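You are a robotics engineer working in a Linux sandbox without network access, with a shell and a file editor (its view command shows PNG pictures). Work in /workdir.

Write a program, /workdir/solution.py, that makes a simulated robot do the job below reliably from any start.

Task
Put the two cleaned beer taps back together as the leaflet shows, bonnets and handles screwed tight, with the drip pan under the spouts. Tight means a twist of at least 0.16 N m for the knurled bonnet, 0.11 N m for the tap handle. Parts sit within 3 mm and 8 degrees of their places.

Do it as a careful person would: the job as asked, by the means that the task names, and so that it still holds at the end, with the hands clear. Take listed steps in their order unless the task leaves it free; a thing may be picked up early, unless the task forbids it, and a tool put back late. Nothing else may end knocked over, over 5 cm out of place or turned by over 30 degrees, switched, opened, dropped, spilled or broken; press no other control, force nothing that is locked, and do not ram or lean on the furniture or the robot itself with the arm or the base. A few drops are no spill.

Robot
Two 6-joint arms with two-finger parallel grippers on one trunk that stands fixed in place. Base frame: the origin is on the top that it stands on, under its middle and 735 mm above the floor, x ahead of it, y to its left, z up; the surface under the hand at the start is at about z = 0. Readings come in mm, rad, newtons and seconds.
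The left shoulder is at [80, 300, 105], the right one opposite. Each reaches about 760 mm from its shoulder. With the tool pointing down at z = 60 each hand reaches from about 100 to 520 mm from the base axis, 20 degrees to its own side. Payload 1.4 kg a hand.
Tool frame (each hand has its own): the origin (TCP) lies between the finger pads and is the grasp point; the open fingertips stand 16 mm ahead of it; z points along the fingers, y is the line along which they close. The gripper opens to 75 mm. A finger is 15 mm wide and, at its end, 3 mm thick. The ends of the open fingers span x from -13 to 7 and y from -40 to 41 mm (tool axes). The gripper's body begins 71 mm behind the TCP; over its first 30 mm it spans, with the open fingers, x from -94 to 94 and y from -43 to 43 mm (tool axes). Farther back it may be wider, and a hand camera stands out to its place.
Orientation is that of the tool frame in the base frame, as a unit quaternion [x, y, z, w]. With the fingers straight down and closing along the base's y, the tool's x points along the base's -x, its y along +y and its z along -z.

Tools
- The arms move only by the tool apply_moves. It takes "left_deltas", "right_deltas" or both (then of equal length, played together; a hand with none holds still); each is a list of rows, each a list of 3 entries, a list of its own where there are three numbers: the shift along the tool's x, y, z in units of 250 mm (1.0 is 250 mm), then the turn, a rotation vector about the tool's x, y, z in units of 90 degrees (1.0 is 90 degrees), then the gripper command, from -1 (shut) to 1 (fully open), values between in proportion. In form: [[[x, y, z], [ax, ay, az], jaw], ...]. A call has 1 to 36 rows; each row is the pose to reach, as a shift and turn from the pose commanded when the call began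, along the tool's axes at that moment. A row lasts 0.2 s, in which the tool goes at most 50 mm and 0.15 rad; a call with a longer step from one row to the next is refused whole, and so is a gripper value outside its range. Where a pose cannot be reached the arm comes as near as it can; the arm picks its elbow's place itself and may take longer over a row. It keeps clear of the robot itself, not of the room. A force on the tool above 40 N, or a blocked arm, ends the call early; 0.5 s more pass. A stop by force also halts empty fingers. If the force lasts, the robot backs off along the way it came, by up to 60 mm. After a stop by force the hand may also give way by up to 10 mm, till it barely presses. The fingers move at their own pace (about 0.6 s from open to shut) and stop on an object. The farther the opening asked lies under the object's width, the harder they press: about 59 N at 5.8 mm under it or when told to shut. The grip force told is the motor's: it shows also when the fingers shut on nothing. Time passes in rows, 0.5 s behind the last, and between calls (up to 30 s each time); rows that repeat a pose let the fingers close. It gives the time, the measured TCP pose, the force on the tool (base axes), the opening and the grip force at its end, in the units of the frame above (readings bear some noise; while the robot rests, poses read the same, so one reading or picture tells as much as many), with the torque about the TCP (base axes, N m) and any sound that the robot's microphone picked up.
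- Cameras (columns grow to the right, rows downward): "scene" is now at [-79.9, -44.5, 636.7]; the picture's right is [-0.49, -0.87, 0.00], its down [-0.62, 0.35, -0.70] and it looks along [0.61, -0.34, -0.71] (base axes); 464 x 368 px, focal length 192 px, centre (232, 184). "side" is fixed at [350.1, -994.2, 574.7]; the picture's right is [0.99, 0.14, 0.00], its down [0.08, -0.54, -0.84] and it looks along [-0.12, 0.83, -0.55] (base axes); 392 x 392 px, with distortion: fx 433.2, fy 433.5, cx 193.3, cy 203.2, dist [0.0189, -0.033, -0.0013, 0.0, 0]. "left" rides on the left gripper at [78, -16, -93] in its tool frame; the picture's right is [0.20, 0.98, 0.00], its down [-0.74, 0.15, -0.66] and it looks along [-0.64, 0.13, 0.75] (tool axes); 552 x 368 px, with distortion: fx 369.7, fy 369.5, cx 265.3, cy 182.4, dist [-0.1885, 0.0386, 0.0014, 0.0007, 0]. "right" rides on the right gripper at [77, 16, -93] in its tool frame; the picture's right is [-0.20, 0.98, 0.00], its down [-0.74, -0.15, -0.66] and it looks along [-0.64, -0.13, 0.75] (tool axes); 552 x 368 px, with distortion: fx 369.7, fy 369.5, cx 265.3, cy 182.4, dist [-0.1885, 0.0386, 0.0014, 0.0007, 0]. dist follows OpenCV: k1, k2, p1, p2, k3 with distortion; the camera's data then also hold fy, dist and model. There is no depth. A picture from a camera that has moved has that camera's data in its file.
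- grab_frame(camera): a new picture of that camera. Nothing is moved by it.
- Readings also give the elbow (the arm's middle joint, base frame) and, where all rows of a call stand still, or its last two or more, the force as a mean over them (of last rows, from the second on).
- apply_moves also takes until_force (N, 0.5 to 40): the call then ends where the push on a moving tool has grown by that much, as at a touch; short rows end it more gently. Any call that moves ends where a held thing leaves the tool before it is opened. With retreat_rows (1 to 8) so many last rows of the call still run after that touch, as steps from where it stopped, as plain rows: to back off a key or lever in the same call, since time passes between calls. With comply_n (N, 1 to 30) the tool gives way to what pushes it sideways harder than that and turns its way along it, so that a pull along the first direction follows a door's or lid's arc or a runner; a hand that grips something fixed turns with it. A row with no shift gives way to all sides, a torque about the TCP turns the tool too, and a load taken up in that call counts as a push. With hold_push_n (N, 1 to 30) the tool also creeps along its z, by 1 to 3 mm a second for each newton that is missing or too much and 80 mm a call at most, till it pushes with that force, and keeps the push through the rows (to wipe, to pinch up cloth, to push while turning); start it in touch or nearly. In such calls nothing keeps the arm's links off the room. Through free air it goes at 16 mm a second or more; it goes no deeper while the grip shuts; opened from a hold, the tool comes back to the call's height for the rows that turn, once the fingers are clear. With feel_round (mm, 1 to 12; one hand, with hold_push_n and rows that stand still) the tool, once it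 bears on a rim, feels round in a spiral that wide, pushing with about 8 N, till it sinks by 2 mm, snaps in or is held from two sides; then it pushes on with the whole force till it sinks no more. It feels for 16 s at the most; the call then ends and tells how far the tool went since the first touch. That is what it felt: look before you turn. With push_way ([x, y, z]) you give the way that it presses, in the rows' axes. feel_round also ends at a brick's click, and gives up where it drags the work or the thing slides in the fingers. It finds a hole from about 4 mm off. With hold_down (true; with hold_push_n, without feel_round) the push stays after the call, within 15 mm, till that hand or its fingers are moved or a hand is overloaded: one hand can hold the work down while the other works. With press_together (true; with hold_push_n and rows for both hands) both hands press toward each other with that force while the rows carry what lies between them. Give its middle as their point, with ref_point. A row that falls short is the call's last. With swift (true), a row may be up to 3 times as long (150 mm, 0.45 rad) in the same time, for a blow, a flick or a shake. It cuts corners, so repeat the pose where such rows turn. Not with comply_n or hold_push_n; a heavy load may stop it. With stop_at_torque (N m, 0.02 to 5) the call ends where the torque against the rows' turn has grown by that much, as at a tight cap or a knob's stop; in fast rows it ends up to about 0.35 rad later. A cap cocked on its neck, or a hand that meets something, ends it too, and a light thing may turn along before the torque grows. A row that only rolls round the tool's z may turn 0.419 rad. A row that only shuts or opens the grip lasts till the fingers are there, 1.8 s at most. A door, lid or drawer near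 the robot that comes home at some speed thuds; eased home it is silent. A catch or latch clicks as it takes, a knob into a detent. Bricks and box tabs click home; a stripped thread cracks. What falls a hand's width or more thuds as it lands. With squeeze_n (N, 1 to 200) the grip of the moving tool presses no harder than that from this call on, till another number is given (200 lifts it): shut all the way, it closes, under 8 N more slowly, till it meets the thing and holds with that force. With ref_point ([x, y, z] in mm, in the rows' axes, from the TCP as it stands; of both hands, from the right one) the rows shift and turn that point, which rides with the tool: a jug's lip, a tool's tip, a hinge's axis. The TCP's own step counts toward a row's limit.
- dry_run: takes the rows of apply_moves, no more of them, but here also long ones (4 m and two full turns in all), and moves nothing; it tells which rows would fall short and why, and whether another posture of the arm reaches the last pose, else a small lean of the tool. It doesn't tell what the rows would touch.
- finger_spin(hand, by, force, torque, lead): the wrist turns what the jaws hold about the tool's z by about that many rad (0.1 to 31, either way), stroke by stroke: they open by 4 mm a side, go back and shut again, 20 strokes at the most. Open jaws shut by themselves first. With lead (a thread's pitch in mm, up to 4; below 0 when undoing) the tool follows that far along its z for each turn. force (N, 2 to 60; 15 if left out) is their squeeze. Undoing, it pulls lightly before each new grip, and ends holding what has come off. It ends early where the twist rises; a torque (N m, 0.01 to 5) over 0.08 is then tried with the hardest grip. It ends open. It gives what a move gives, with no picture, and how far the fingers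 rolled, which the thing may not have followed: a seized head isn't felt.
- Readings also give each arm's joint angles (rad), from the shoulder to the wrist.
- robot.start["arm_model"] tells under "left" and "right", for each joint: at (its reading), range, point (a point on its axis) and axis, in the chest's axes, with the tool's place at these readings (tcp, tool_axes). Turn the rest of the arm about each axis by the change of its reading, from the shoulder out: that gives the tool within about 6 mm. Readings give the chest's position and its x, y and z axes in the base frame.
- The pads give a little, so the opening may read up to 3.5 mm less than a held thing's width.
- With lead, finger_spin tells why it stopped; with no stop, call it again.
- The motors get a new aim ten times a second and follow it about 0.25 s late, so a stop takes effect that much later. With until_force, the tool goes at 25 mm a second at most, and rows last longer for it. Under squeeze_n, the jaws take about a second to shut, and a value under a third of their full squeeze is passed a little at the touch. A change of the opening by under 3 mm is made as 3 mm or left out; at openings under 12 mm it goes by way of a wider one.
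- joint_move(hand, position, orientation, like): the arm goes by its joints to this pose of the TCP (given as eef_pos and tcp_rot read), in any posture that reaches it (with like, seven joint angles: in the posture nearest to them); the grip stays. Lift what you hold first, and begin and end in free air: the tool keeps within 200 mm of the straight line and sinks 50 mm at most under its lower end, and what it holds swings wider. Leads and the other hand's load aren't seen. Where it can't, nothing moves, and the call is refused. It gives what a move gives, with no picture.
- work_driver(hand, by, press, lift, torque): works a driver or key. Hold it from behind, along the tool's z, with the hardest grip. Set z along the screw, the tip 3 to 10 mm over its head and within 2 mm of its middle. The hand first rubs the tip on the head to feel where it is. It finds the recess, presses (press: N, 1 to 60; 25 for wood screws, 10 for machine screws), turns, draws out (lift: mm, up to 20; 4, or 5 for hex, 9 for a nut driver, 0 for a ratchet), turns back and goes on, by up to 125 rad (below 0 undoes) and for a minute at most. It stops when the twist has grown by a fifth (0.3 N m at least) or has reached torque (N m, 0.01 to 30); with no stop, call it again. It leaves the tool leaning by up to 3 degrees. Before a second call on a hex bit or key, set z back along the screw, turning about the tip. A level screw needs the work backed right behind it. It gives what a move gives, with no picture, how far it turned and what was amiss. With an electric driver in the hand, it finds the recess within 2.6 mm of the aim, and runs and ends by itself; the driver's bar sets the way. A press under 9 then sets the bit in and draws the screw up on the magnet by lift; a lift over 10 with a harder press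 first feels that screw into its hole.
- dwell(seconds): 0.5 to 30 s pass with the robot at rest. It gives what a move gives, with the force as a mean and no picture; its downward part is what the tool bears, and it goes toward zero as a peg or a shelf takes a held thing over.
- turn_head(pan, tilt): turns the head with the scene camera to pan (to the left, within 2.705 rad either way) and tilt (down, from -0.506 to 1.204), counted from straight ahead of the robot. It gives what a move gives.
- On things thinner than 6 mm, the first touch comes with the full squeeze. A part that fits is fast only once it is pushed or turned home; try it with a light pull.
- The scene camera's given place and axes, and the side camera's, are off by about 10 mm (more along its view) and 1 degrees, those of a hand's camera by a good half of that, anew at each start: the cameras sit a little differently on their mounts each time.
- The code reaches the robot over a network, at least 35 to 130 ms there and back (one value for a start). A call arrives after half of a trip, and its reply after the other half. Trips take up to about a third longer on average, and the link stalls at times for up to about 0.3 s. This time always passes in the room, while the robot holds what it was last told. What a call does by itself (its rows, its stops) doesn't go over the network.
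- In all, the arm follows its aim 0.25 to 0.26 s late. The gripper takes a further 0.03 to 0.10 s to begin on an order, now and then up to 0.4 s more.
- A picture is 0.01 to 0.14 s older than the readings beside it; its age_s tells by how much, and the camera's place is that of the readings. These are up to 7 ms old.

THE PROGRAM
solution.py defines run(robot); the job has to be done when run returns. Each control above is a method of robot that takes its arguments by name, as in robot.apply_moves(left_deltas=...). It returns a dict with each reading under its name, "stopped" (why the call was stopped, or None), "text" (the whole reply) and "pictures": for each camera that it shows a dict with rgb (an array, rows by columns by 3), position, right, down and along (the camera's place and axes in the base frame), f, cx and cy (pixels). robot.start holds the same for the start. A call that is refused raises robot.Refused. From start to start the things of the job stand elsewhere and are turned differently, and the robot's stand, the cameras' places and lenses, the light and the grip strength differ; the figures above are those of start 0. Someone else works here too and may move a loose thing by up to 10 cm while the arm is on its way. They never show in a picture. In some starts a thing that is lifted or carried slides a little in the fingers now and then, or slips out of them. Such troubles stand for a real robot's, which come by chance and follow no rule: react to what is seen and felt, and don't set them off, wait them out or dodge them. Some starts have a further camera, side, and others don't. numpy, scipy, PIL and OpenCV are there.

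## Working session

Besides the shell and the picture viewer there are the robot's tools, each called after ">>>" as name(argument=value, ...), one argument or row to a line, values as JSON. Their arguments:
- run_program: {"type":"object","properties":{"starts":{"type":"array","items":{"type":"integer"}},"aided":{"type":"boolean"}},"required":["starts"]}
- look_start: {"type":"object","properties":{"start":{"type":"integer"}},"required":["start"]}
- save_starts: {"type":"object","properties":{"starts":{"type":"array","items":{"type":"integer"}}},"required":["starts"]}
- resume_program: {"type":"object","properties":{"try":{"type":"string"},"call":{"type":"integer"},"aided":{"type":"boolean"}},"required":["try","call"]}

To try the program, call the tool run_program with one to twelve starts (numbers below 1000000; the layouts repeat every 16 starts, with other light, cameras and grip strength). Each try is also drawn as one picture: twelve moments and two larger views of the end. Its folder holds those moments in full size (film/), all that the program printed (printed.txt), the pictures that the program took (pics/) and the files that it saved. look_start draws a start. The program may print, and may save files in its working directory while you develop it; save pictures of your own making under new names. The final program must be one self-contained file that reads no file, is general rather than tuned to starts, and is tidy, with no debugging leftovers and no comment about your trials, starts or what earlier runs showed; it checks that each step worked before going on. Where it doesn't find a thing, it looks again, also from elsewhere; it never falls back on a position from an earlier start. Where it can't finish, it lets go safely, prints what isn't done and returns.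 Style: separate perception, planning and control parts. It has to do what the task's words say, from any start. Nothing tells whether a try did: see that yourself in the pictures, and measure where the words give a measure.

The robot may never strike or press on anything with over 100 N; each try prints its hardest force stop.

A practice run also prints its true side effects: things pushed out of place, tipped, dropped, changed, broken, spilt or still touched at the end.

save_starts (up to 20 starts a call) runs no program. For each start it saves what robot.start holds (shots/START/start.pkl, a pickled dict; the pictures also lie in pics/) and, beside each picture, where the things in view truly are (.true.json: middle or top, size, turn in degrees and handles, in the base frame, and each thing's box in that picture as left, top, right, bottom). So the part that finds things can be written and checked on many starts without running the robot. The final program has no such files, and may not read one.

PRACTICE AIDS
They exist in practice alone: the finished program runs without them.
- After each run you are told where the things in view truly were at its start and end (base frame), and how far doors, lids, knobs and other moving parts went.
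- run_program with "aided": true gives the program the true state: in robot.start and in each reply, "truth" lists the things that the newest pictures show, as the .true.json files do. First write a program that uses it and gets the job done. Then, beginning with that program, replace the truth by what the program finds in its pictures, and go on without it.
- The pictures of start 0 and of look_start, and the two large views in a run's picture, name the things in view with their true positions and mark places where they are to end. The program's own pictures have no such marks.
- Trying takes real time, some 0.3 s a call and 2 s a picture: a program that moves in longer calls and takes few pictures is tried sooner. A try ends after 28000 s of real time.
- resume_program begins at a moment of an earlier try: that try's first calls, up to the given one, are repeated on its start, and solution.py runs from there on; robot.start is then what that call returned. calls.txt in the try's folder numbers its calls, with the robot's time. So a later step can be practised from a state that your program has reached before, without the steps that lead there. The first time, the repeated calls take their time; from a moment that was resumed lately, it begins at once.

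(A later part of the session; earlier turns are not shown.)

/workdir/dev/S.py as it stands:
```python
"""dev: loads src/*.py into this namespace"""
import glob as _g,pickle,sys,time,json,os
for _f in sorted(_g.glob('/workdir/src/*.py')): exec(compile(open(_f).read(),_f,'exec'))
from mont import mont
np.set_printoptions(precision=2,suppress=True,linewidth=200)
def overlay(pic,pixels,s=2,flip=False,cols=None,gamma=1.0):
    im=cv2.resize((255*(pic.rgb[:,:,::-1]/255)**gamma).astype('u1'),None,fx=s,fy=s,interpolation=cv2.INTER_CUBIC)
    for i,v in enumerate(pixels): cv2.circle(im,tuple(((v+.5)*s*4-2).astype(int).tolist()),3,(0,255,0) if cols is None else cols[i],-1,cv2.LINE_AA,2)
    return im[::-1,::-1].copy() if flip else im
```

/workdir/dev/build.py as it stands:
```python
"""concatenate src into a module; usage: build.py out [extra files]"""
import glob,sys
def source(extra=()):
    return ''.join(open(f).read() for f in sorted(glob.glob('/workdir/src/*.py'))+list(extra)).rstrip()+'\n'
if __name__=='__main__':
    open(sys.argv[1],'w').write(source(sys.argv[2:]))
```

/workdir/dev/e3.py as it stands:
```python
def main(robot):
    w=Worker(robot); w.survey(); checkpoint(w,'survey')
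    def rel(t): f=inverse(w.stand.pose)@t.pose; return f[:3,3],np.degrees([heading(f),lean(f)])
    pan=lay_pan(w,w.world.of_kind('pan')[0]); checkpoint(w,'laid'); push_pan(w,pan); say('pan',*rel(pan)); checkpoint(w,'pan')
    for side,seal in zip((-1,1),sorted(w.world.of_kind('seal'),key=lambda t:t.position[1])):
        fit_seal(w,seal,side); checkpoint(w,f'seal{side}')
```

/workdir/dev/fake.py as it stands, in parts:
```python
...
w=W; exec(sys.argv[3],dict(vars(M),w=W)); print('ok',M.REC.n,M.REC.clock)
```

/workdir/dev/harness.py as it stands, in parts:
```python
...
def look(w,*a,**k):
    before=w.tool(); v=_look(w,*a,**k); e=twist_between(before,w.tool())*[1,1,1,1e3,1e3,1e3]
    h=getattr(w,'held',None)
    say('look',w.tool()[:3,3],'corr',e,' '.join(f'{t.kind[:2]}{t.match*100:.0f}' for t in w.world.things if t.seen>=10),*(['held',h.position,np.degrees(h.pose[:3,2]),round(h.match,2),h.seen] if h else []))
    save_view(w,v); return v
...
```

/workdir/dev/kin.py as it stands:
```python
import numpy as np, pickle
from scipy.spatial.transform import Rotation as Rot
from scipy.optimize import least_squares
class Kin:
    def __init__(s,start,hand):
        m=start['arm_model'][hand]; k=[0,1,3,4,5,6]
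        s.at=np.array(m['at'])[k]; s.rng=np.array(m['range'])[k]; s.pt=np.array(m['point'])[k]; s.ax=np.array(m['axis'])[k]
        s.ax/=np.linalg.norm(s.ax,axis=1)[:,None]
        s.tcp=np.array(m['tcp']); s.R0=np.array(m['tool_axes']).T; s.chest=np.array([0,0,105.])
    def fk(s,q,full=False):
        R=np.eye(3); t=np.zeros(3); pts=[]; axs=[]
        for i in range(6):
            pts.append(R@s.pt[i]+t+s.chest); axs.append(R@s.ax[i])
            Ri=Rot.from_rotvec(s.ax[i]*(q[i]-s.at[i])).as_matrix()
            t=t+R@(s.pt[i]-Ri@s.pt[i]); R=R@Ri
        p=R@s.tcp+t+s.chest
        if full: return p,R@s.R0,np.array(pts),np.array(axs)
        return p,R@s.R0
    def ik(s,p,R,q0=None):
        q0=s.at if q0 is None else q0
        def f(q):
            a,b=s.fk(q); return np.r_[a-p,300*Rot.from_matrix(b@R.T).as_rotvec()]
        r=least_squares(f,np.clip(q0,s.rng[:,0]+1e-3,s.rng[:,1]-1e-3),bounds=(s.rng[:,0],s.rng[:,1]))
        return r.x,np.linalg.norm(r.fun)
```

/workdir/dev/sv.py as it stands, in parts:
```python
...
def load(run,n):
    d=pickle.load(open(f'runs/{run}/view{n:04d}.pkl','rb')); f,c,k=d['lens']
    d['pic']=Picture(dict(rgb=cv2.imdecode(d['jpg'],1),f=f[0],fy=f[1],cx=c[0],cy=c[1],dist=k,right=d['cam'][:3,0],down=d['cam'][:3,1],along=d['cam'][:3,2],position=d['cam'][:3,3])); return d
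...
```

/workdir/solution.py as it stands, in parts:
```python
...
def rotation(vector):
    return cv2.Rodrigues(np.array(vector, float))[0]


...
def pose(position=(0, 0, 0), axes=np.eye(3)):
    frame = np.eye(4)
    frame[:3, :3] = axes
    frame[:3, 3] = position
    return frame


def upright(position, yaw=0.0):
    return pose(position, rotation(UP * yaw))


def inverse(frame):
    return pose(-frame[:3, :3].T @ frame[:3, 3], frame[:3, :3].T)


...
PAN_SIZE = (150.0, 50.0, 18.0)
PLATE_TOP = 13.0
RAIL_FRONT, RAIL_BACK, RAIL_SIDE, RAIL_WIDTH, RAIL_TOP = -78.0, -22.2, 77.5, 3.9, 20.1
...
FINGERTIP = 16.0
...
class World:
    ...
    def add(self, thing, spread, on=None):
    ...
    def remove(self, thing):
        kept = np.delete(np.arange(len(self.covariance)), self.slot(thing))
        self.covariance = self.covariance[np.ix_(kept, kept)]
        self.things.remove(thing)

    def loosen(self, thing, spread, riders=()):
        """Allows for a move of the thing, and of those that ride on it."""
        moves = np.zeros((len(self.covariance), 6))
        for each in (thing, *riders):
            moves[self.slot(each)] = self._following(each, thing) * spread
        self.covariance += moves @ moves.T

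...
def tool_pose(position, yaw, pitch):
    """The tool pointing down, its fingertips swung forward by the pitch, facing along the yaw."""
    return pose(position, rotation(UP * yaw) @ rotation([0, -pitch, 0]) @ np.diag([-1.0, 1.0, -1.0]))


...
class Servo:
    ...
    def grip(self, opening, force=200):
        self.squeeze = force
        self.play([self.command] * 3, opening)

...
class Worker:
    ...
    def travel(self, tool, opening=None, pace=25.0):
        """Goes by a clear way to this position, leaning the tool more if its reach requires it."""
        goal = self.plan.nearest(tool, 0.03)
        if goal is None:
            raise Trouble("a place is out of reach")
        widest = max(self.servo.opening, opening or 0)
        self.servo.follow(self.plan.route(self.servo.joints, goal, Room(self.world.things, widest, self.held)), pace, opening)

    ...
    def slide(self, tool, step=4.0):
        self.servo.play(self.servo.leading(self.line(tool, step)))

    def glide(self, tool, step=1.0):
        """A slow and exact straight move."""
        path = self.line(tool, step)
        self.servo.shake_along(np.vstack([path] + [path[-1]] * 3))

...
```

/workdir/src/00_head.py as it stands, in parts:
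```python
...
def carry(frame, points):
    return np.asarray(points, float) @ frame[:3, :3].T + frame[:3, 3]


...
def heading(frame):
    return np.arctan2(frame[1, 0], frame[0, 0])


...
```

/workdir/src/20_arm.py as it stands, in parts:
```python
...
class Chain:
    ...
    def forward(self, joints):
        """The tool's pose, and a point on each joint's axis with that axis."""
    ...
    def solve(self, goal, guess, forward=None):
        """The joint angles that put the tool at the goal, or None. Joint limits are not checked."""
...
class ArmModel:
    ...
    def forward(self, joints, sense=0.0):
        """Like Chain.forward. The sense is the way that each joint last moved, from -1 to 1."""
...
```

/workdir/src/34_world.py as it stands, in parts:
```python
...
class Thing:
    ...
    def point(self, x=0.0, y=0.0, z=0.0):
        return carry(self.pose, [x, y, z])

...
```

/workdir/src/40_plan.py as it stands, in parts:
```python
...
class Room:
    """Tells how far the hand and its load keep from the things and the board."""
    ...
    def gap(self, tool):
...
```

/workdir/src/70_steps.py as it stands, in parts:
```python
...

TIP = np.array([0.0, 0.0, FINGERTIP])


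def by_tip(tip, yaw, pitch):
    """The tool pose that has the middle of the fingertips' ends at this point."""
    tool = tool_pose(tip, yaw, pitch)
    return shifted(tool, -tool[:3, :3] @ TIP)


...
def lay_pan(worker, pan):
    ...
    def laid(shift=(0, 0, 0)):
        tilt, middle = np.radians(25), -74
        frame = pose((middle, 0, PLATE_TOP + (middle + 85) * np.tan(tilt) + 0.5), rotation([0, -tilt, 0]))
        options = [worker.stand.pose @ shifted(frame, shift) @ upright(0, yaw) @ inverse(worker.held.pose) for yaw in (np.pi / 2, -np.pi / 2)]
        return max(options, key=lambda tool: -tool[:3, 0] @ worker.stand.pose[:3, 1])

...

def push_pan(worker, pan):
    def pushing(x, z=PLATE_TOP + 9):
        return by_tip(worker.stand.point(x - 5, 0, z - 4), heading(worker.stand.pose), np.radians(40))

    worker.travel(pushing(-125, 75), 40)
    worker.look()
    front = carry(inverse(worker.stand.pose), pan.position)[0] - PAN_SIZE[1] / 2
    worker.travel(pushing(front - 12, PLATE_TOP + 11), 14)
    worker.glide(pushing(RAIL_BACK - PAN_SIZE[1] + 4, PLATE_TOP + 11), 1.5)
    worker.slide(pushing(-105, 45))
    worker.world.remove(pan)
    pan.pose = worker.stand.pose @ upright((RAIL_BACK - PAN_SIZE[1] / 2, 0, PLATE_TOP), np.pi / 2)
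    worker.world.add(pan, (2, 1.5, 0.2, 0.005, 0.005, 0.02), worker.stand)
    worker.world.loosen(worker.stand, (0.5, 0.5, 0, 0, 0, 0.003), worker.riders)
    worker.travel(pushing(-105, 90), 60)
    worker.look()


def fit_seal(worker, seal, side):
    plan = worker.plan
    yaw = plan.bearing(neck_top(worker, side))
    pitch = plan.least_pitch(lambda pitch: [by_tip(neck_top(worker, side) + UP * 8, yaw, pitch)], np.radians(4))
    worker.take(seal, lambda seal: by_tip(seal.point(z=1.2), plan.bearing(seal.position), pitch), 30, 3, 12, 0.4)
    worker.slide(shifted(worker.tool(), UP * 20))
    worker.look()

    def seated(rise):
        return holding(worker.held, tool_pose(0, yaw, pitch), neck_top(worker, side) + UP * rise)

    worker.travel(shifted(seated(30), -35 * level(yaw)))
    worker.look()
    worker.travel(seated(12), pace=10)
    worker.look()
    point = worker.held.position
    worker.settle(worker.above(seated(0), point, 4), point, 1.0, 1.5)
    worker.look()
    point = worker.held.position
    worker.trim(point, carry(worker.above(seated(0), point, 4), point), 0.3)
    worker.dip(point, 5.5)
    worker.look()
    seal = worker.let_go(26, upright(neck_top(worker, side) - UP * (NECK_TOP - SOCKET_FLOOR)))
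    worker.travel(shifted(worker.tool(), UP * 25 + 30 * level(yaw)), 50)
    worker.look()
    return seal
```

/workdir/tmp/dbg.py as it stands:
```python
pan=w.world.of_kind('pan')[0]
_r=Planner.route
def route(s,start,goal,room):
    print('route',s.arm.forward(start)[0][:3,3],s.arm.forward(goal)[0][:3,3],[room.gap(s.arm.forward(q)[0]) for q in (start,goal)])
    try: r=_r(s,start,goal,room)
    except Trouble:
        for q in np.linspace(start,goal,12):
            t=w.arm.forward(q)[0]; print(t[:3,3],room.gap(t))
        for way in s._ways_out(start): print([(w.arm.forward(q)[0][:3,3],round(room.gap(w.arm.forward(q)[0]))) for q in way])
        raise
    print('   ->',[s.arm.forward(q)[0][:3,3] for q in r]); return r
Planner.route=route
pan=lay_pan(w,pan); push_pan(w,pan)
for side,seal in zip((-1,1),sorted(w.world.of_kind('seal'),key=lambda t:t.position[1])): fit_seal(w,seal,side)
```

```bash
cd /workdir && cat > tmp/dbg2.py <<'EOF'
room=Room([w.stand],14)
for pitch in range(10,50,4):
    row=[]
    for x,z in ((-125,75),(-125,50),(-112,24),(-105,45),(-90,24),(-68,24)):
        T=by_tip(w.stand.point(x - 5, 0, z - 4), heading(w.stand.pose), np.radians(pitch))
        q=w.arm.chain.solve(T,w.arm.USUAL_POSTURE,w.arm.forward)
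        t,p,_=w.arm.chain.forward(q)
        trunk = np.vstack([np.linspace(w.plan.foot, p[1], 5), np.linspace(p[1], p[2], 12)])
        row.append(f'{q[1]:.2f},{q[2]:.2f} d{np.linalg.norm(trunk - carry(t, w.arm.mount[:3, 3]), axis=1).min():.0f} g{room.gap(T):.0f}')
    print(pitch,' | '.join(row))
print(w.arm.chain.low,w.arm.chain.high)
EOF
python dev/fake.py 010_start0 survey "exec(open('/workdir/tmp/dbg2.py').read(),globals())" 2>&1 | tail -50
```

```text
10 -0.35,2.21 d101 g30 | -0.34,2.30 d93 g28 | -0.27,2.36 d96 g5 | -0.26,2.26 d108 g12 | -0.18,2.29 d116 g1 | -0.09,2.21 d137 g-8
14 -0.43,2.25 d96 g30 | -0.42,2.35 d86 g30 | -0.34,2.41 d89 g10 | -0.33,2.32 d100 g16 | -0.25,2.35 d109 g4 | -0.16,2.28 d130 g-5
18 -0.50,2.30 d90 g30 | -0.50,2.40 d78 g30 | -0.42,2.46 d84 g15 | -0.41,2.37 d93 g22 | -0.32,2.41 d104 g10 | -0.23,2.34 d124 g-5
22 -0.58,2.35 d84 g30 | -0.57,2.45 d72 g30 | -0.50,2.52 d79 g18 | -0.48,2.43 d87 g30 | -0.40,2.46 d99 g11 | -0.30,2.40 d120 g1
26 -0.65,2.40 d76 g30 | -0.66,2.50 d66 g30 | -0.58,2.57 d76 g17 | -0.56,2.48 d82 g30 | -0.47,2.52 d95 g11 | -0.37,2.47 d116 g4
30 -0.73,2.44 d69 g30 | -0.74,2.54 d61 g30 | -0.66,2.63 d73 g17 | -0.64,2.53 d77 g30 | -0.55,2.58 d92 g12 | -0.45,2.53 d113 g6
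34 -0.81,2.49 d63 g30 | -0.82,2.59 d58 g30 | -0.75,2.68 d73 g16 | -0.72,2.59 d74 g30 | -0.63,2.64 d91 g12 | -0.52,2.60 d111 g6
38 -0.89,2.54 d58 g30 | -0.91,2.64 d56 g30 | -0.84,2.73 d70 g16 | -0.81,2.64 d73 g30 | -0.71,2.70 d90 g12 | -0.59,2.66 d110 g5
42 -0.97,2.58 d54 g30 | -1.00,2.69 d55 g30 | -0.93,2.78 d70 g15 | -0.89,2.69 d72 g30 | -0.80,2.76 d88 g12 | -0.67,2.72 d108 g5
46 -1.05,2.63 d52 g30 | -1.09,2.73 d56 g30 | -1.03,2.83 d70 g11 | -0.98,2.75 d72 g30 | -0.88,2.82 d89 g11 | -0.74,2.79 d108 g4
[-2.6 -1.5  0.  -1.5  0.  -2.1] [3.  2.1 2.9 1.5 3.1 2.1]
ok 0 0
```

```bash
cd /workdir && python - <<'EOF'
p='src/70_steps.py'; s=open(p).read()
a=s.index("def push_pan"); b=s.index("def fit_seal")
s=s[:a]+'''def push_pan(worker, pan):
    """Pushes the pan against the back rail with the shut fingers."""
    axes = worker.stand.pose[:3, :3] @ rotation([0, -PAN_TILT, 0]) @ tool_pose(0, np.pi / 2, 0)[:3, :3]

    def pushing(x, z=PLATE_TOP + 8):
        return pose(worker.stand.point(x - 2.6, 0, z) - axes @ TIP, axes)

    front = carry(inverse(worker.stand.pose), pan.position)[0] - PAN_SIZE[1] / 2
    worker.travel(pushing(front - 16, 55), 40)
    worker.look()
    front = carry(inverse(worker.stand.pose), pan.position)[0] - PAN_SIZE[1] / 2
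    worker.servo.grip(0, 10)
    worker.slide(pushing(front - 9))
    worker.glide(pushing(RAIL_BACK - PAN_SIZE[1] + 4), 1.5)
    worker.slide(pushing(-100, 50))
    worker.world.remove(pan)
    pan.pose = worker.stand.pose @ upright((RAIL_BACK - PAN_SIZE[1] / 2, 0, PLATE_TOP), np.pi / 2)
    worker.world.add(pan, (2, 1.5, 0.2, 0.005, 0.005, 0.02), worker.stand)
    worker.world.loosen(worker.stand, (0.5, 0.5, 0, 0, 0, 0.003), worker.riders)
    worker.travel(pushing(-100, 70), 60)
    worker.look()


'''+s[b:]
s=s.replace("tilt, middle = np.radians(25), -74\n        frame = pose((middle, 0, PLATE_TOP + (middle + 85) * np.tan(tilt) + 0.5), rotation([0, -tilt, 0]))","middle = -74\n        frame = pose((middle, 0, PLATE_TOP + (middle + 85) * np.tan(PAN_TILT) + 0.5), rotation([0, -PAN_TILT, 0]))")
s=s.replace("TIP = np.array([0.0, 0.0, FINGERTIP])\n","TIP = np.array([0.0, 0.0, FINGERTIP])\nPAN_TILT = np.radians(25)\n")
open(p,'w').write(s)
EOF
python dev/build.py solution.py dev/harness.py dev/e3.py; time python dev/fake.py 010_start0 survey "exec(open('/workdir/tmp/dbg.py').read(),globals())" 2>&1 | tail -50; cat tmp/fake/trace.txt
```

```text
route [ 274.7 -330.1  164.2] [ 350.2 -596.3   90. ] [30.0, 30.0]
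   -> [array([ 350.2, -596.3,   90. ])]
route [ 350.3 -596.1   90. ] [ 332.7 -578.4   45. ] [30.0, np.float64(14.121459868738949)]
   -> [array([ 332.7, -578.4,   45. ])]
route [ 333.1 -578.6   52.9] [ 238.9 -268.7   64.6] [np.float64(29.248065514991804), 30.0]
   -> [array([ 333.1, -578.6,  152.9]), array([ 238.9, -268.7,  124.6]), array([ 238.9, -268.7,   64.6])]
route [ 255.  -268.3   76.1] [ 243.2 -269.4   69.7] [30.0, 30.0]
   -> [array([ 243.2, -269.4,   69.7])]
route [ 258.2 -269.7   64.7] [ 258.2 -269.7   84.7] [30.0, 30.0]
   -> [array([ 258.2, -269.7,   84.7])]
route [ 258.2 -269.7   84.6] [ 266.2 -424.6   81.8] [30.0, 30.0]
   -> [array([ 266.2, -424.6,  106.8]), array([ 266.2, -424.6,   81.8])]
route [ 263.8 -424.3   73.5] [ 266.2 -424.6   36.8] [30.0, np.float64(10.88235842292216)]
   -> [array([ 266.2, -424.6,   36.8])]
route [ 266.4 -424.8   44.9] [ 322.2 -317.4  183.1] [np.float64(27.67065685899696), 30.0]
   -> [array([ 322.2, -317.4,  183.1])]
route [ 322.2 -317.9  183.1] [ 357.1 -319.8  165.1] [30.0, np.float64(11.979335851893772)]
   -> [array([ 357.1, -319.8,  165.1])]
route [ 358.6 -319.8  146.8] [ 388.5 -321.8  172. ] [np.float64(12.101614086210247), 30.0]
   -> [array([ 358.6, -319.8,  171.8]), array([ 388.5, -321.8,  172. ])]
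route [ 388.5 -321.8  172. ] [ 271.6 -105.6   82.7] [30.0, 30.0]
   -> [array([ 388.5, -321.8,  272. ]), array([ 271.6, -105.6,   82.7])]
route [ 272.1 -106.7   74.1] [ 271.6 -105.6   37.7] [30.0, np.float64(10.980718573535116)]
   -> [array([ 271.6, -105.6,   37.7])]
route [ 271.8 -105.5   45.7] [ 325.3 -232.8  183. ] [np.float64(28.540560702317727), 30.0]
   -> [array([ 325.3, -232.8,  183. ])]
route [ 325.4 -233.   183. ] [ 359.3 -224.3  165. ] [30.0, np.float64(11.978800996652822)]
   -> [array([ 359.3, -224.3,  165. ])]
route [ 360.7 -223.9  146.3] [ 389.8 -216.5  171.5] [np.float64(12.281256116061854), np.float64(29.64868828048918)]
   -> [array([ 360.7, -223.9,  171.3]), array([ 389.8, -216.5,  171.5])]
ok 46 114.39999999999998
[3|9] glide err [-1.7  1.  -8.8  8.6 11.9  0.1] F [0. 0. 0.]
[4|12] trim 1 [-0.5, -0.18, 0.11]
[5|13] grip (0, 25) 17.0 0
[10|31] glide err [-1.5 -0.4 -7.4 -2.8 19.6 10.3] F [0. 0. 0.]
[11|32] grip (57,) 57.0 0
[14|37] grip (0, 10) 17.0 0
[16|46] glide err [ 6.9  3.6  2.6 11.5 -9.4 10.3] F [0. 0. 0.]
[21|61] glide err [-2.5  1.5 -7.5  9.1 15.2  0.2] F [0. 0. 0.]
[23|66] trim 2 [-0.03, -0.11, -0.01]
[24|67] grip (0, 3) 17.0 0
[28|75] trim 0 [-0.45, -0.03, 0.33]
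[29|78] trim 1 [0.0, -0.06, 0.28]
[30|81] dip 5.5 at [ -8.3 -47.8 134.2] F [0. 0. 0.]
[31|82] grip (26,) 26.0 0
[35|92] glide err [ -2.1  -1.8  -8.2 -11.9  13.    0.2] F [0. 0. 0.]
[37|97] trim 2 [-0.04, 0.1, -0.01]
[38|98] grip (0, 3) 17.0 0
[42|107] trim 0 [-0.34, -0.25, 0.51]
[43|109] trim 1 [0.01, 0.0, 0.47]
[44|112] dip 5.5 at [ -8.3  48.  134. ] F [0. 0. 0.]
[45|113] grip (26,) 26.0 0
real	0m9.233s
user	0m9.661s
sys	0m0.035s
```

>>> run_program(
  starts=[0],
  aided=true,
)

```text
start 0: the program ran to its end; ended at 217 s after 124 calls; force stops 0; side effects: none; picture: runs/012_start0/film.png
truly, at the start (base frame, mm): tap seal middle [280.0, -100.0, 19.0], turned -90.0 degrees; tap lever middle [355.0, -100.0, 42.0], turned -90.0 degrees; bearing ring middle [280.0, -35.0, 20.0], turned -90.0 degrees; tap seal middle [280.0, -420.0, 19.0], turned -90.0 degrees; tap lever middle [355.0, -420.0, 42.0], turned 0.0 degrees; bearing ring middle [280.0, -485.0, 20.0], turned -90.0 degrees; drip pan middle [350.0, -570.0, 18.0], turned 0.0 degrees; knurled bonnet middle [360.0, -20.0, 19.0], turned -90.0 degrees; tap handle middle [440.0, -60.0, 53.0], turned -90.0 degrees; knurled bonnet middle [360.0, -500.0, 19.0], turned -90.0 degrees; tap handle middle [440.0, -460.0, 53.0], turned -90.0 degrees; wash basket middle [355.0, 302.0, 50.0], turned 0.0 degrees; tap leaflet middle [641.0, 87.0, 133.0], turned -84.0 degrees; tap board middle [350.0, -260.0, 13.0], turned -90.0 degrees; tap stand middle [377.0, -266.0, 77.0], turned -90.0 degrees; small wooden bin middle [425.0, -790.0, 38.0], turned -90.0 degrees
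truly, at the end (base frame, mm): tap seal middle [376.0, -222.0, 147.0], turned -119.0 degrees; tap lever middle [355.0, -100.0, 42.0], turned -90.0 degrees; bearing ring middle [280.0, -35.0, 20.0], turned -90.0 degrees; tap seal middle [370.0, -315.0, 137.0], turned -67.0 degrees; tap lever middle [355.0, -420.0, 42.0], turned 1.0 degrees; bearing ring middle [280.0, -485.0, 20.0], turned -90.0 degrees; drip pan middle [329.0, -270.0, 36.0], turned 90.0 degrees; knurled bonnet middle [360.0, -20.0, 19.0], turned -90.0 degrees; tap handle middle [440.0, -60.0, 53.0], turned -90.0 degrees; knurled bonnet middle [360.0, -500.0, 19.0], turned -90.0 degrees; tap handle middle [440.0, -460.0, 53.0], turned -90.0 degrees; wash basket middle [355.0, 302.0, 50.0], turned 0.0 degrees; tap stand middle [377.0, -266.0, 77.0], turned -90.0 degrees; tap board middle [350.0, -260.0, 13.0], turned -90.0 degrees; tap leaflet middle [641.0, 87.0, 133.0], turned -84.0 degrees
ck survey 35
ck laid 54
ck pan 62
ck seal-1 93
ck seal1 124
real 255 cpu 16 calls 124
```

```bash
cd /workdir && sed -n '/CHECKPOINT survey/,$p' runs/012_start0/trace.txt | cut -c1-230
```

```text
[35|42] CHECKPOINT survey call 35
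[37|46] look [ 374.6 -603.    92.1] corr [  6.5  -3.9   1.7  -6.5 -16.8 -32.1] bo69 ha68 pa75
[39|48] look [ 347.1 -579.1   37.1] corr [ 0.8 -0.7 -0.8  0.4  1.9  1.8] bo50 pa69
[40|52] glide err [-0.2 -1.  -0.  -1.8 -1.7  0.6] F [ 2.2 -1.9  1. ]
[41|52] look [ 350.3 -580.6   23.2] corr [ 0.2  0.3  0.1  0.7 -1.8 -0.9] bo45 pa68
[42|55] trim 1 [0.37, -0.88, -0.15]
[43|57] grip (0, 25) 49.9 23.3
[44|57] look [ 349.7 -581.    23.4] corr [0.  0.  0.  0.  0.  0.1] bo46 ha35 held [-1.4  0.1 20.2] [  4.4  -0.1 -57.1] 0.84 86
[46|60] look [ 351.2 -582.8   50.3] corr [ 1.1 -0.8  0.7 -5.  -2.7 -2.5] bo51 ha61 held [-0.9  0.1 20.1] [  4.7  -0.1 -57.1] 0.82 86
[49|70] look [ 240.7 -269.1   58.4] corr [-1.9  1.2 -1.7  2.6 10.  28.1] st61 se78 held [-0.4  0.1 19.9] [  4.1  -0.1 -57.1] 0.81 87
[51|73] look [ 277.3 -271.3   43.2] corr [-0.1 -0.6  0.5 -8.   3.2  7.2] st57 ho71 held [-0.   0.  19.8] [  4.2  -0.  -57.1] 0.77 84
[52|78] glide err [  6.9   2.2   1.6  11.4 -24.6   2.2] F [ 1.2  0.4 -1.2]
[53|80] grip (57,) 56.9 0.0
[54|83] CHECKPOINT laid call 54
[56|84] look [ 251.3 -270.3   71.7] corr [-0.1 -0.5  0.2 -3.6  0.3  0.5] st58 ho82 bo64 se74 pa48
[57|87] grip (0, 10) 0.0 0.0
[59|97] glide err [  9.7   3.4   5.8  11.7 -40.5   9. ] F [-2.9  2.2 -1.7]
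[62|101] look [ 269.  -268.5   85.3] corr [-0.1  0.1 -0.3 -1.1  2.1  0.4] st49 ho76 bo75 se74 pa71
[62|101] pan [-49.9  -2.   12.9] [90.   0.2]
[62|101] CHECKPOINT pan call 62
[64|109] look [ 274.2 -424.2   77.6] corr [ 0.8  0.2 -0.6  0.8 -1.  -1.7] st63 bo64 ho82 se61 ri45 pa67
[66|110] look [ 274.5 -423.4   33.5] corr [-0.4  0.   0.4  2.5  0.6 -1.3] st60 bo70 se39 ri46
[67|114] glide err [-2.5  1.  -3.7  2.6  6.6 -2.8] F [ 0.6 -0.9  3.6]
[68|114] look [ 279.1 -426.1   24.5] corr [ 0.2  0.5 -0.5  0.2  0.9  3.8] st59 bo71 se36 ri46
[73|128] trim 5 [0.69, -3.04, -2.66]
[74|130] grip (0, 3) 17.2 6.6
[75|130] look [ 275.7 -424.4   23.4] corr [-0.2 -0.9 -0.6 -3.4  1.1 -1.6] st69 bo70 ho60 ri36 held [-0.8 -0.3 24.2] [ -9.   -0.2 -56.6] 0.73 87
[77|132] look [ 275.4 -424.4   43.9] corr [ 0.1 -0.3  0.5 -0.5 -1.1  0.2] st67 bo78 ho71 ri38 held [-1.2 -0.4 24.9] [ -8.4  -0.3 -56.7] 0.76 87
[79|135] look [ 332.1 -313.5  189.8] corr [-0.   0.7 -0.1  0.7  1.8  2.4] st48 bo74 ho79 ha73 pa65 held [-1.5 -0.4 25.4] [ -8.2  -0.5 -56.7] 0.72 85
[81|137] look [ 364.  -316.8  171.6] corr [-0.1  0.3 -0.5  0.6  3.3  0.8] st45 bo73 ho72 ha66 held [-1.6 -0.5 25.5] [ -8.2  -0.5 -56.7] 0.74 85
[83|143] trim 1 [0.33, 0.33, -0.03]
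[84|143] look [ 363.3 -316.8  164.7] corr [ 0.1 -0.2  0.  -0.6  0.8  0.5] st45 bo73 ho75 ha68 held [-1.6 -0.5 25.6] [ -8.2  -0.6 -56.7] 0.73 85
[88|155] trim 4 [0.29, 0.01, -0.1]
[89|157] dip 5.5 at [ -8.8 -47.9 134.2] F [-4.4  0.9 -1.2]
[90|157] look [ 364.6 -316.6  159.2] corr [ 0.1 -0.   0.1 -0.4  0.3  0.8] st43 bo72 ho75 ha70 held [-1.7 -0.5 25.7] [ -8.2  -0.7 -56.7] 0.67 86
[91|159] grip (26,) 26.2 0.0
[93|160] look [ 395.1 -318.2  182.9] corr [ 0.  -0.4  0.3  0.  -0.3 -2.6] st46 bo71 ha62 se56
[93|160] CHECKPOINT seal-1 call 93
[95|167] look [ 277.8 -103.    77.8] corr [ 0.3 -0.7  1.9  3.4 -4.3 -4. ] st56 ho83 bo80 se82 ri82 pa78
[97|168] look [ 274.6 -103.7   33.1] corr [ 0.1 -0.1 -1.  -1.3  1.6  0.7] st52 bo78 se80 ri83
[98|171] glide err [ 1.7  1.3  0.6  3.7 -4.6  2. ] F [1.  0.8 0.5]
[99|171] look [ 275.8 -102.9   21.8] corr [ 0.8 -0.3  0.4  1.5 -2.1 -1.8] st56 bo78 se78 ri82
[104|186] trim 5 [0.24, 0.32, 0.12]
[105|188] grip (0, 3) 16.7 7.3
[106|188] look [ 275.9 -101.4   22.1] corr [-0.3  0.4  0.1  0.4 -0.7  2.7] st54 ho84 bo81 ri82 held [-0.6 -0.  16.7] [ -3.8   0.5 -57.2] 0.78 82
[108|190] look [ 275.7 -101.    40.6] corr [-0.1 -0.2 -0.3 -2.   0.1  3.2] st60 ho83 bo82 ri82 held [-0.6  0.  16.7] [ -3.4   0.5 -57.2] 0.79 82
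[110|192] look [ 337.  -229.4  181.8] corr [ 0.2  1.  -0.9  3.1  4.8 -2.3] st50 ha63 ho81 ho80 bo81 ha82 pa77 se49 held [-0.6  0.  16.6] [ -3.3   0.6 -57.2] 0.78 82
[112|194] look [ 363.3 -223.   163.6] corr [-1.2 -0.2 -0.3 -1.5  6.1  0.9] st47 ha59 ho76 bo81 se40 held [-0.6  0.  16.6] [ -3.4   0.7 -57.2] 0.77 82
[114|200] trim 1 [0.53, 0.56, 0.57]
[115|200] look [ 365.9 -222.3  156. ] corr [ 0.2  0.1  0.4  1.4 -0.9 -0.9] st47 ha62 ho76 bo82 se41 held [-0.6  0.  16.4] [ -2.7   0.8 -57.2] 0.68 82
[119|212] trim 4 [-0.26, -0.01, 0.35]
[120|214] dip 5.5 at [ -9.   47.5 138.5] F [-5.4  0.5  0.5]
[121|214] look [ 366.8 -222.5  154.7] corr [ 0.3 -0.3  0.1  0.3 -0.1 -1. ] st47 ha65 ho80 bo82 se34 held [-0.6  0.  16.3] [ -2.4   0.9 -57.2] 0.71 82
[122|216] grip (26,) 25.8 0.3
[124|217] look [ 395.5 -215.7  179.1] corr [ 0.1 -0.1 -0.5 -1.5  2.   0.4] st45 ha72 se39 se37
[124|217] CHECKPOINT seal1 call 124
```

View /workdir/runs/012_start0/film.png

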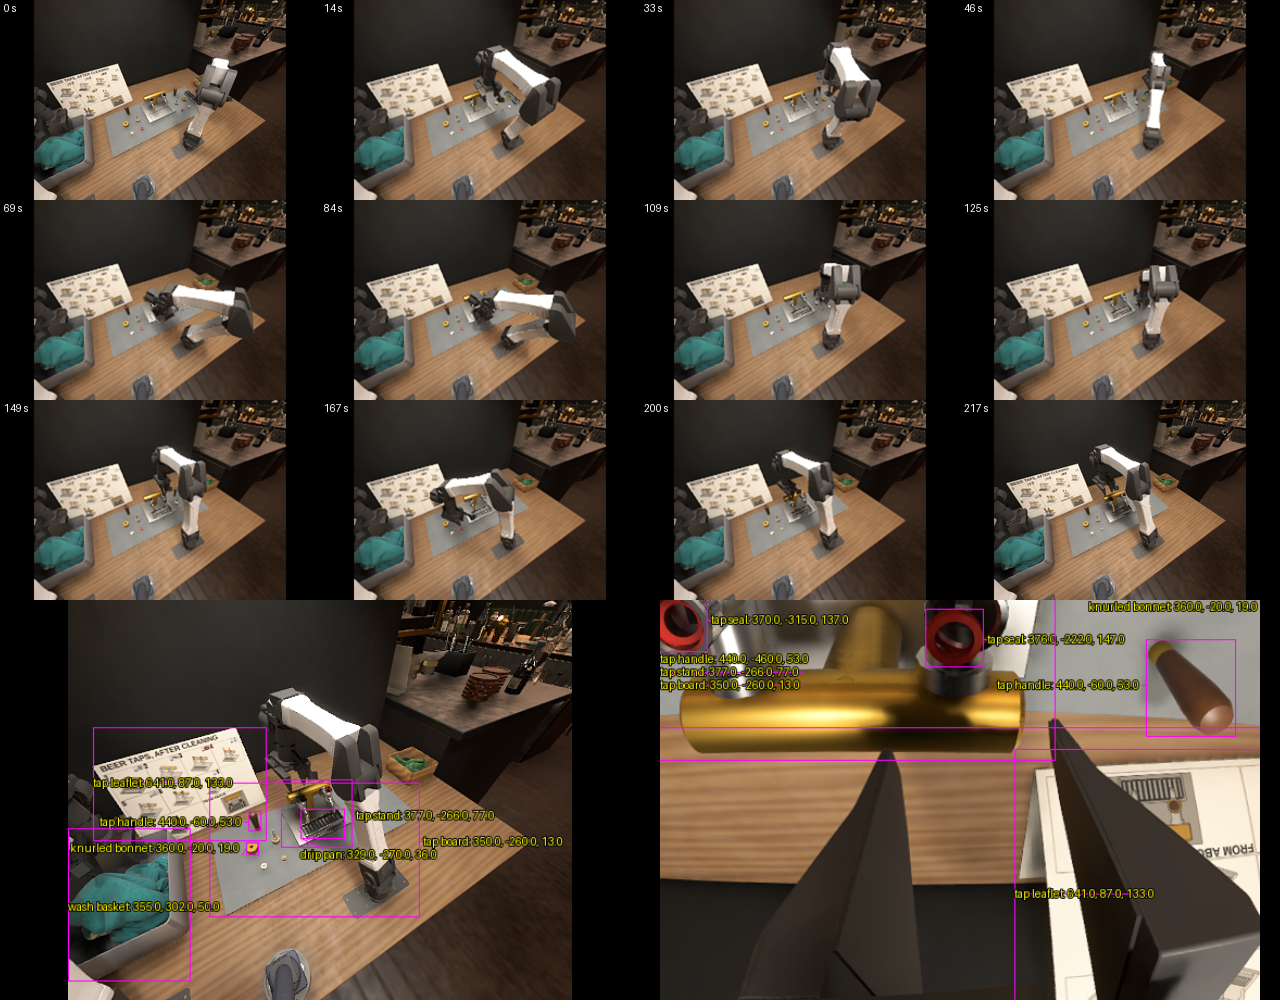

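```bash
cd /workdir && PYTHONPATH=$PYTHONPATH:dev python dev/sv.py 012_start0 2 1.3 49,51,56,62
```

```text
(no output)
```

View /workdir/tmp/m.png

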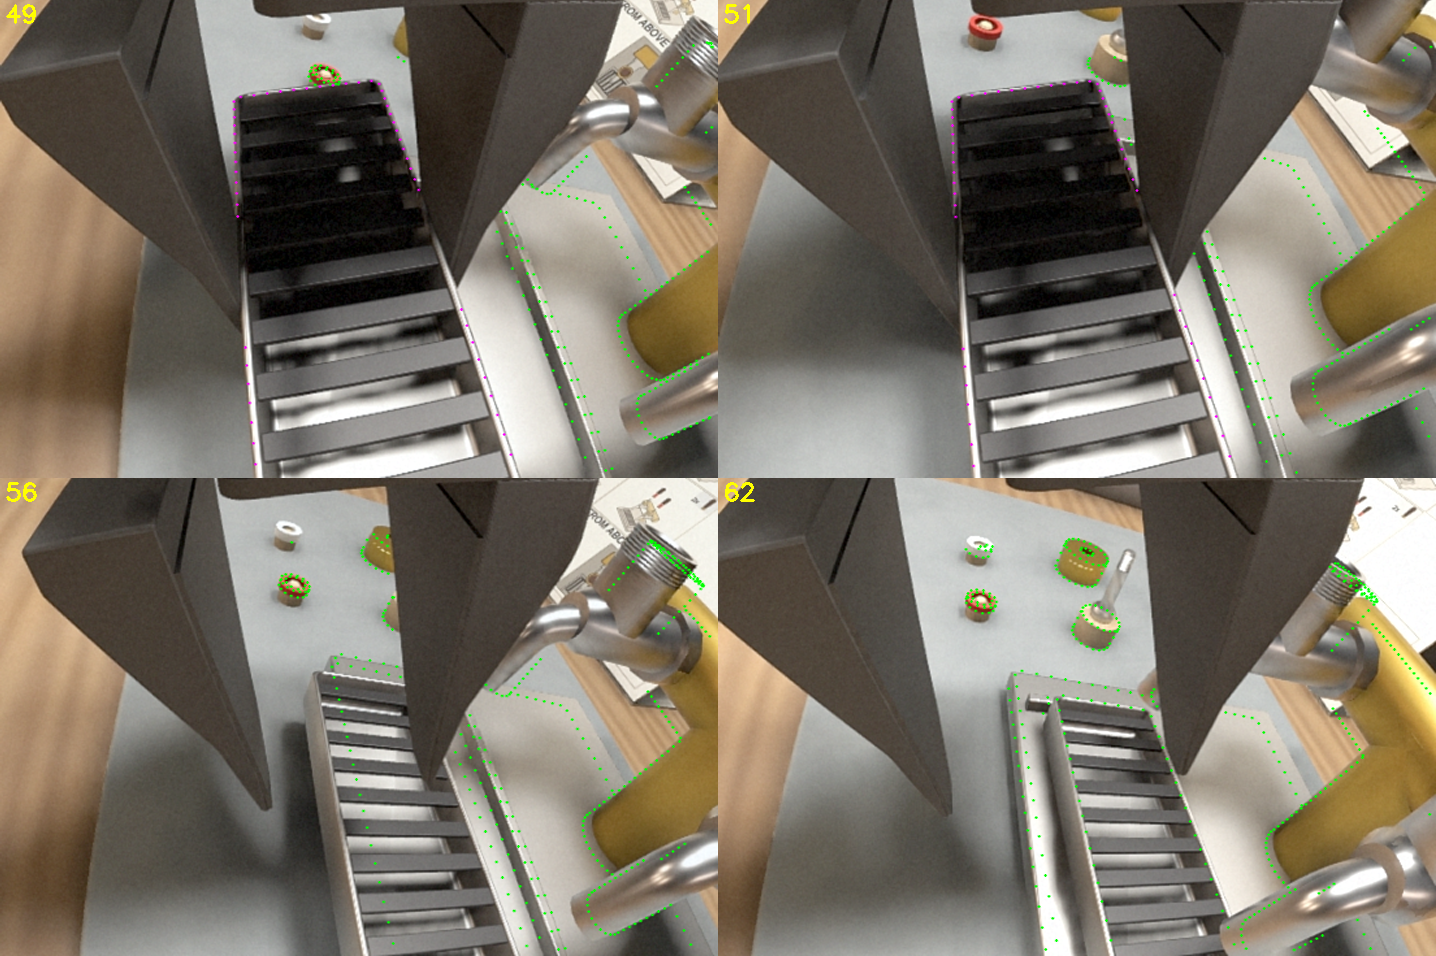

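```bash
cd /workdir && sed -n '1,/CHECKPOINT survey/p' runs/012_start0/trace.txt | cut -c1-200; sed -n '1,/CHECKPOINT survey/p' runs/010_start0/trace.txt | cut -c1-200 | tail -16; cat > tmp/ck.py <<'EOF'
import pickle,sys,numpy as np
np.set_printoptions(precision=1,suppress=True,linewidth=200)
for a in sys.argv[1:]:
    run,name=a.split(':'); d=pickle.load(open(f'runs/{run}/ck_{name}.pkl','rb')); A=d['arm']; sd=np.sqrt(np.diag(d['world']['covariance']))
    print(a,'mount',A['mount'][:3,3])
    for k,s in A['slot'].items():
        sc=np.where(A['spread'][s]<.1,1e3,1); print('  ',k,A['errors'][s]*sc,'+-',sd[s]*sc)
EOF
python tmp/ck.py 010_start0:survey 012_start0:survey 012_start0:pan 012_start0:seal1
```

```text
[2|6] grip (75.0,) 75.0 0.1
[4|8] grip (15,) 15.4 0.0
[6|9] grip (45,) 45.4 0.1
[9|14] look [ 273.7 -299.7  200.6] corr [  1.4  -8.9   0.9 -61.9 -37.9  -6.3] st68
[11|16] look [ 267.  -288.8  163. ] corr [ -6.1   1.6   1.   -5.2  -4.1 -23.2] st61
[13|19] look [ 257.9 -236.6  205.2] corr [-3.4 -1.5 -0.8 -5.8  0.6 -8. ] st62 ho79 ho80
[15|21] look [ 238.7 -183.6  205. ] corr [ -2.3   0.4  -0.1 -11.9  -4.1  -3.1] st62 ha76 ho79 bo81
[17|23] look [ 201.6 -143.8  202.9] corr [-2.  -0.5 -1.1 -7.7  2.7 -3.7] st62 ha73 ho80 bo83 se82 ri79
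[19|25] look [ 187.7 -128.7  163. ] corr [-0.6 -0.6  0.4 -1.4 -2.7 -0.6] st53 ho83 bo81 se83 ri78
[21|26] look [ 228.6 -166.2  163.7] corr [-0.2  0.9  0.3  2.9 -1.   8.1] st60 ha77 ho79 bo81 se82 ri81
[23|28] look [ 256.3 -214.2  165.3] corr [ 0.4  0.2  0.5  4.1  1.4 -2.3] st58 ha74 ho79 bo80 se82 ri82
[25|31] look [ 272.3 -350.1  205.6] corr [ 1.1  0.6 -0.6  5.8  3.2 -0.2] st50 pa65 bo75 ho76 ri61 ha81
[27|34] look [ 246.2 -405.2  206.3] corr [-0.3 -0.1  0.9  1.4 -6.2 -6.7] st54 pa60 bo74 ho73 ri61 ha81 pa79
[29|36] look [ 209.9 -455.2  205.9] corr [-0.5 -0.6 -0.6  1.   3.  -2.7] pa61 bo72 ho57 ri49 ha79 pa80
[31|38] look [ 224.3 -439.1  162.6] corr [ 0.7  0.1  0.5 -1.9 -3.2  4.4] st79 pa58 bo64 ho74 se80 ri56 pa78 ri79
[33|40] look [ 255.4 -388.5  163.6] corr [ 0.3 -0.5 -0.8  2.6  3.3 -2.8] st60 pa42 bo75 ho74 se79 ri64 ha80 pa73 ri80
[35|42] look [ 275.  -329.4  164.3] corr [ 0.5  0.2 -0.   1.5 -0.1  0.7] st60 pa77 bo76 ho81 se81 ri57 ha84 pa79 ri84
[35|42] CHECKPOINT survey call 35
[9|14] look [ 271.9 -298.1  201.2] corr [ -0.9  -6.9   0.4 -45.2  29.3  -5.6] st78
[11|16] look [ 265.8 -290.2  162.7] corr [ -7.9   0.5   1.1  -9.9   1.5 -59.4] st77
[13|19] look [ 261.2 -236.7  207.3] corr [-0.7 -1.6  0.5 -1.1 -4.4  2.4] st74 ho82 ho77
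[15|21] look [ 241.8 -184.5  206.3] corr [-0.2 -0.7  0.6  1.  -2.8  3.2] st77 ho80 bo84
[17|22] look [ 203.6 -143.7  201. ] corr [-0.5 -0.6  0.1 -2.1 -2.2  3.5] st76 ho82 bo83 ha84 ri81
[19|24] look [ 187.5 -129.2  162.7] corr [-0.2 -0.3  0.2  1.3 -1.3  3. ] st78 ho84 bo84 ri80 se85
[21|26] look [ 226.7 -167.2  164.2] corr [-0.3  0.6 -0.3  0.3  1.6  2.2] st78 ho82 bo84 ha84 ri81 se82
[23|28] look [ 257.3 -213.1  165.1] corr [ 0.3  0.1  0.1 -0.7 -1.6 -0.4] st74 ho81 bo83 ha85 ri82 se83
[25|31] look [ 270.4 -350.5  205.5] corr [-0.3  0.4 -0.4  3.2  1.4 -0.5] st75 pa59 bo82 ho80 ri80 ha85
[27|34] look [ 247.8 -405.8  207. ] corr [ 0.1  0.3  0.5 -1.1 -1.6  0.4] st72 pa54 bo81 ho74 ri83 ha84 pa75
[29|36] look [ 210.7 -453.8  204.2] corr [-0.3  0.1 -0.2 -0.4  1.2  0.5] pa57 bo79 ha84 pa70
[31|38] look [ 223.5 -440.   161.8] corr [ 0.4 -0.4 -0.2 -1.4  1.1 -2. ] st80 pa59 bo78 ho75 se80 ri81 pa74
[33|40] look [ 253.6 -388.1  163.8] corr [-0.8  0.5 -0.1  2.5  3.2  1.1] st76 pa52 bo82 ho81 se82 ri81 ha84 pa71
[35|42] look [ 274.4 -330.9  164.3] corr [ 0.5 -0.3  0.2 -0.6 -2.2 -0.4] st76 pa73 bo84 ho80 se81 ri84 ha85 pa83
[35|42] CHECKPOINT survey call 35
010_start0:survey mount [ 73.1   7.9 -91. ]
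   offset [ 4.9  2.6 -0.2 45.7 62.9 49.1] +- [ 2.9  9.3 19.3  9.6  5.8  5.8]
   gain [ 3.3  0.4 -1.1 -1.1 -3.8 -0.6] +- [1.3 7.3 7.5 7.6 7.7 7.8]
   sag [ 0.3 -0.3  0.8] +- [1.2 3.3 1.9]
   play [-3.2 -0.6 -0.1 -0.9 -1.4 -0.8] +- [0.4 0.5 0.4 0.5 0.4 0.5]
   stretch [ 0.6 -0. ] +- [1.5 1.4]
   base [-12.5   5.1  -8.6] +- [1.8 1.5 2. ]
   mount [-0.5  0.5 -0.7  3.1 -2.7  0.2] +- [1.4 0.9 1.4 5.6 5.6 5.5]
   drift [-0.3  0.3 -0.  -0.5 -0.4  0.2] +- [0.8 1.  0.9 0.8 0.8 1. ]
012_start0:survey mount [ 73.    7.9 -91. ]
   offset [ 5.  13.4 -1.4 25.6 57.9 33.1] +- [ 3.   9.6 19.3  9.9  5.9  5.8]
   gain [-4.4 -0.6 -2.9 -0.4 -7.7  8.1] +- [1.5 7.3 7.7 7.9 7.4 7.8]
   sag [ 0.1 -0.5  1.2] +- [1.2 3.4 1.9]
   play [-2.3 -1.2 -0.6 -1.6 -1.5 -0.9] +- [0.5 0.5 0.4 0.5 0.5 0.6]
   stretch [ 0.3 -0. ] +- [1.5 1.4]
   base [-21.   -6.3 -60.7] +- [1.9 1.6 2.2]
   mount [ 0.9  2.1 -1.6  3.   4.4 -3.2] +- [1.4 0.9 1.4 5.6 5.6 5.5]
   drift [-0.2  1.2 -0.6 -1.9 -1.4  0.4] +- [0.7 0.9 0.9 0.8 0.8 1. ]
012_start0:pan mount [ 73.    7.9 -91. ]
   offset [ 7.7  3.1 15.1 20.  45.3 35.3] +- [ 2.5  6.9 13.8  4.9  3.1  5.6]
   gain [ -0.6   3.   13.3   5.4 -14.7 -14.3] +- [1.3 6.9 3.4 5.9 5.9 1.4]
   sag [ 1.  -3.2  0.8] +- [0.9 2.5 1.8]
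   play [-2.7 -2.4 -0.8 -1.2 -1.9 -0.5] +- [0.4 0.4 0.3 0.4 0.3 0.4]
   stretch [ 6.2 -0.1] +- [0.8 0.8]
   base [-25.3  -8.7 -52.8] +- [1.2 1.5 1.8]
   mount [-0.6  0.4 -1.6 14.7 12.7 -0.3] +- [0.5 0.7 1.1 2.8 2.2 5.4]
   drift [ 1.3  0.9  0.3  0.9  0.6 -2.3] +- [0.9 1.1 1.1 1.1 1.1 1.1]
012_start0:seal1 mount [ 73.    7.9 -91. ]
   offset [ 9.   0.2 29.2 10.1 47.6 34.3] +- [ 2.3  6.5 10.2  2.9  2.1  5.5]
   gain [ -2.1   1.9   8.1   6.3 -20.4 -11.8] +- [1.  6.6 2.8 3.4 5.7 1.2]
   sag [ 0.8 -3.1  1.3] +- [0.9 1.9 1.7]
   play [-2.5 -1.6 -0.8 -1.3 -1.2 -0.4] +- [0.2 0.3 0.2 0.3 0.2 0.3]
   stretch [6.5 1.1] +- [0.7 0.7]
   base [-21.9  -6.6 -46.4] +- [1.  1.  1.5]
   mount [-0.4  0.5 -2.5 12.6 14.3 -0. ] +- [0.4 0.7 1.  2.1 1.7 5.4]
   drift [-0.8  0.8  1.2  1.7 -1.   0.4] +- [0.8 1.1 1.  1.  1.  1.1]
```

```bash
cd /workdir && cat dev/g5.py | cut -c1-220; ls runs/
```

```text
from v0 import *
from kin import Kin
G,FR=pickle.load(open('tmp/g3.pkl','rb'))
r=np.array([-.2027,.9792,0]); a=np.array([-.6425,-.133,.7546]); MOUNT=T(Rot.from_matrix(np.array([r,np.cross(a,r),a]).T).as_matrix(),(77.15,15.62,-93.42))
def log6(E): return np.r_[E[:3,3],Rot.from_matrix(E[:3,:3]).as_rotvec()]
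def terms(K,q,qprev,C):
    p,R,pts,ax=K.fk(q,True); c=C[:3,3]; Rc=C[:3,:3].T
    J=np.vstack([Rc@np.cross(ax,c-pts).T,Rc@ax.T])
    masses=[(1.0,(pts[1]+pts[2])/2,2),(1.0,(pts[2]+pts[3])/2,3),(.45,pts[3],3),(.4,pts[4],4),(.8,p-110*R[:,2],6)]
    tau=np.array([sum(m*9.81e-3*np.cross(x-pts[j],[0,0,-1])@ax[j] for m,x,l in masses if j<l) for j in range(6)])
    base=np.vstack([np.c_[Rc,Rc@np.cross(np.eye(3),c-pts[0]).T],np.c_[np.zeros((3,3)),Rc]])
    L=np.array([(pts[2]-pts[1]),(pts[3]-pts[2])]); L=L/np.linalg.norm(L,axis=1)[:,None]
    mis=[]
    for j in range(1,6):
        u=np.cross(ax[j],ax[j-1]); 
        for v in ([u/np.linalg.norm(u)] if np.linalg.norm(u)>.3 else [L[j-2],np.cross(L[j-2],ax[j])]): mis.append(np.r_[Rc@np.cross(v,c-pts[j]),Rc@v])
    qm=q-np.array([0,.1,1.6,1.2,1.57,0])
    return dict(off=(J,.03),mount=(np.eye(6),np.r_[5,5,5,.01,.01,.01]),gain=(J*qm,.02),quad=(J*qm**2,.02),sag=(J*tau,.01),base=(base,np.r_[5,5,5,.01,.01,.01]),baset=(base[:,:3],8),len=(np.vstack([Rc@L.T,np.zeros((3,2))])
       back=(J*np.sign(q-qprev),.005),mis=(np.array(mis).T,.01),sgn=(J*np.tanh(tau/.05),.005))
DATA={}
for run in ('005_start1','005_start2','005_start4'):
    log=pickle.load(open(f'runs/{run}/log.pkl','rb')); K=Kin(log[0][2],'right'); F=[f for f in FR if f['run']==run]
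    Q=np.array([f['read']['right_joint angles'] for f in F])[:,[0,1,3,4,5,6]]
    DATA[run]=[(terms(K,q,qp,campose(f['p'])),log6(inv(campose(f['p']))@f['C']),f['k']) for f,q,qp in zip(F,Q,np.r_[Q[:1],Q[:-1]]) if f['q']>.72]
Wt=np.array([1,1,1,200,200,200])/.4
for use in ('off mount','off mount baset','off mount base','off mount base sag','off mount base gain','off mount base len','off mount base mis','off mount base back','off mount base gain sag','off mount base gain sag len
    use=use.split(); out=[]
    for run,D in DATA.items():
        A=np.vstack([np.hstack([t[k][0]*t[k][1] for k in use])*Wt[:,None] for t,e,_ in D]); b=np.concatenate([e*Wt for t,e,_ in D])
        x=np.linalg.solve(A.T@A+np.eye(A.shape[1]),A.T@b); e=(b-A@x).reshape(-1,6)*.4; out.append(e.std(0))
        if len(use) in (10,) or use==['off','mount','base','gain','sag']:
            i=0; s=''
            for k in use:
                n=D[0][0][k][0].shape[1]; v=x[i:i+n]*D[0][0][k][1]; i+=n; s+=f" {k} {np.where(np.abs(D[0][0][k][1]*np.ones(n))<1,v*1e3,v).round(1)}"
            print('   ',s)
    print(' '.join(use),*out)
002_start1
003_start0
004_start1
005_start1
005_start2
005_start4
006_start1
007_start2
007_start7
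008_start2
008_start7
009_start0
010_start0
011_start0
012_start0
```

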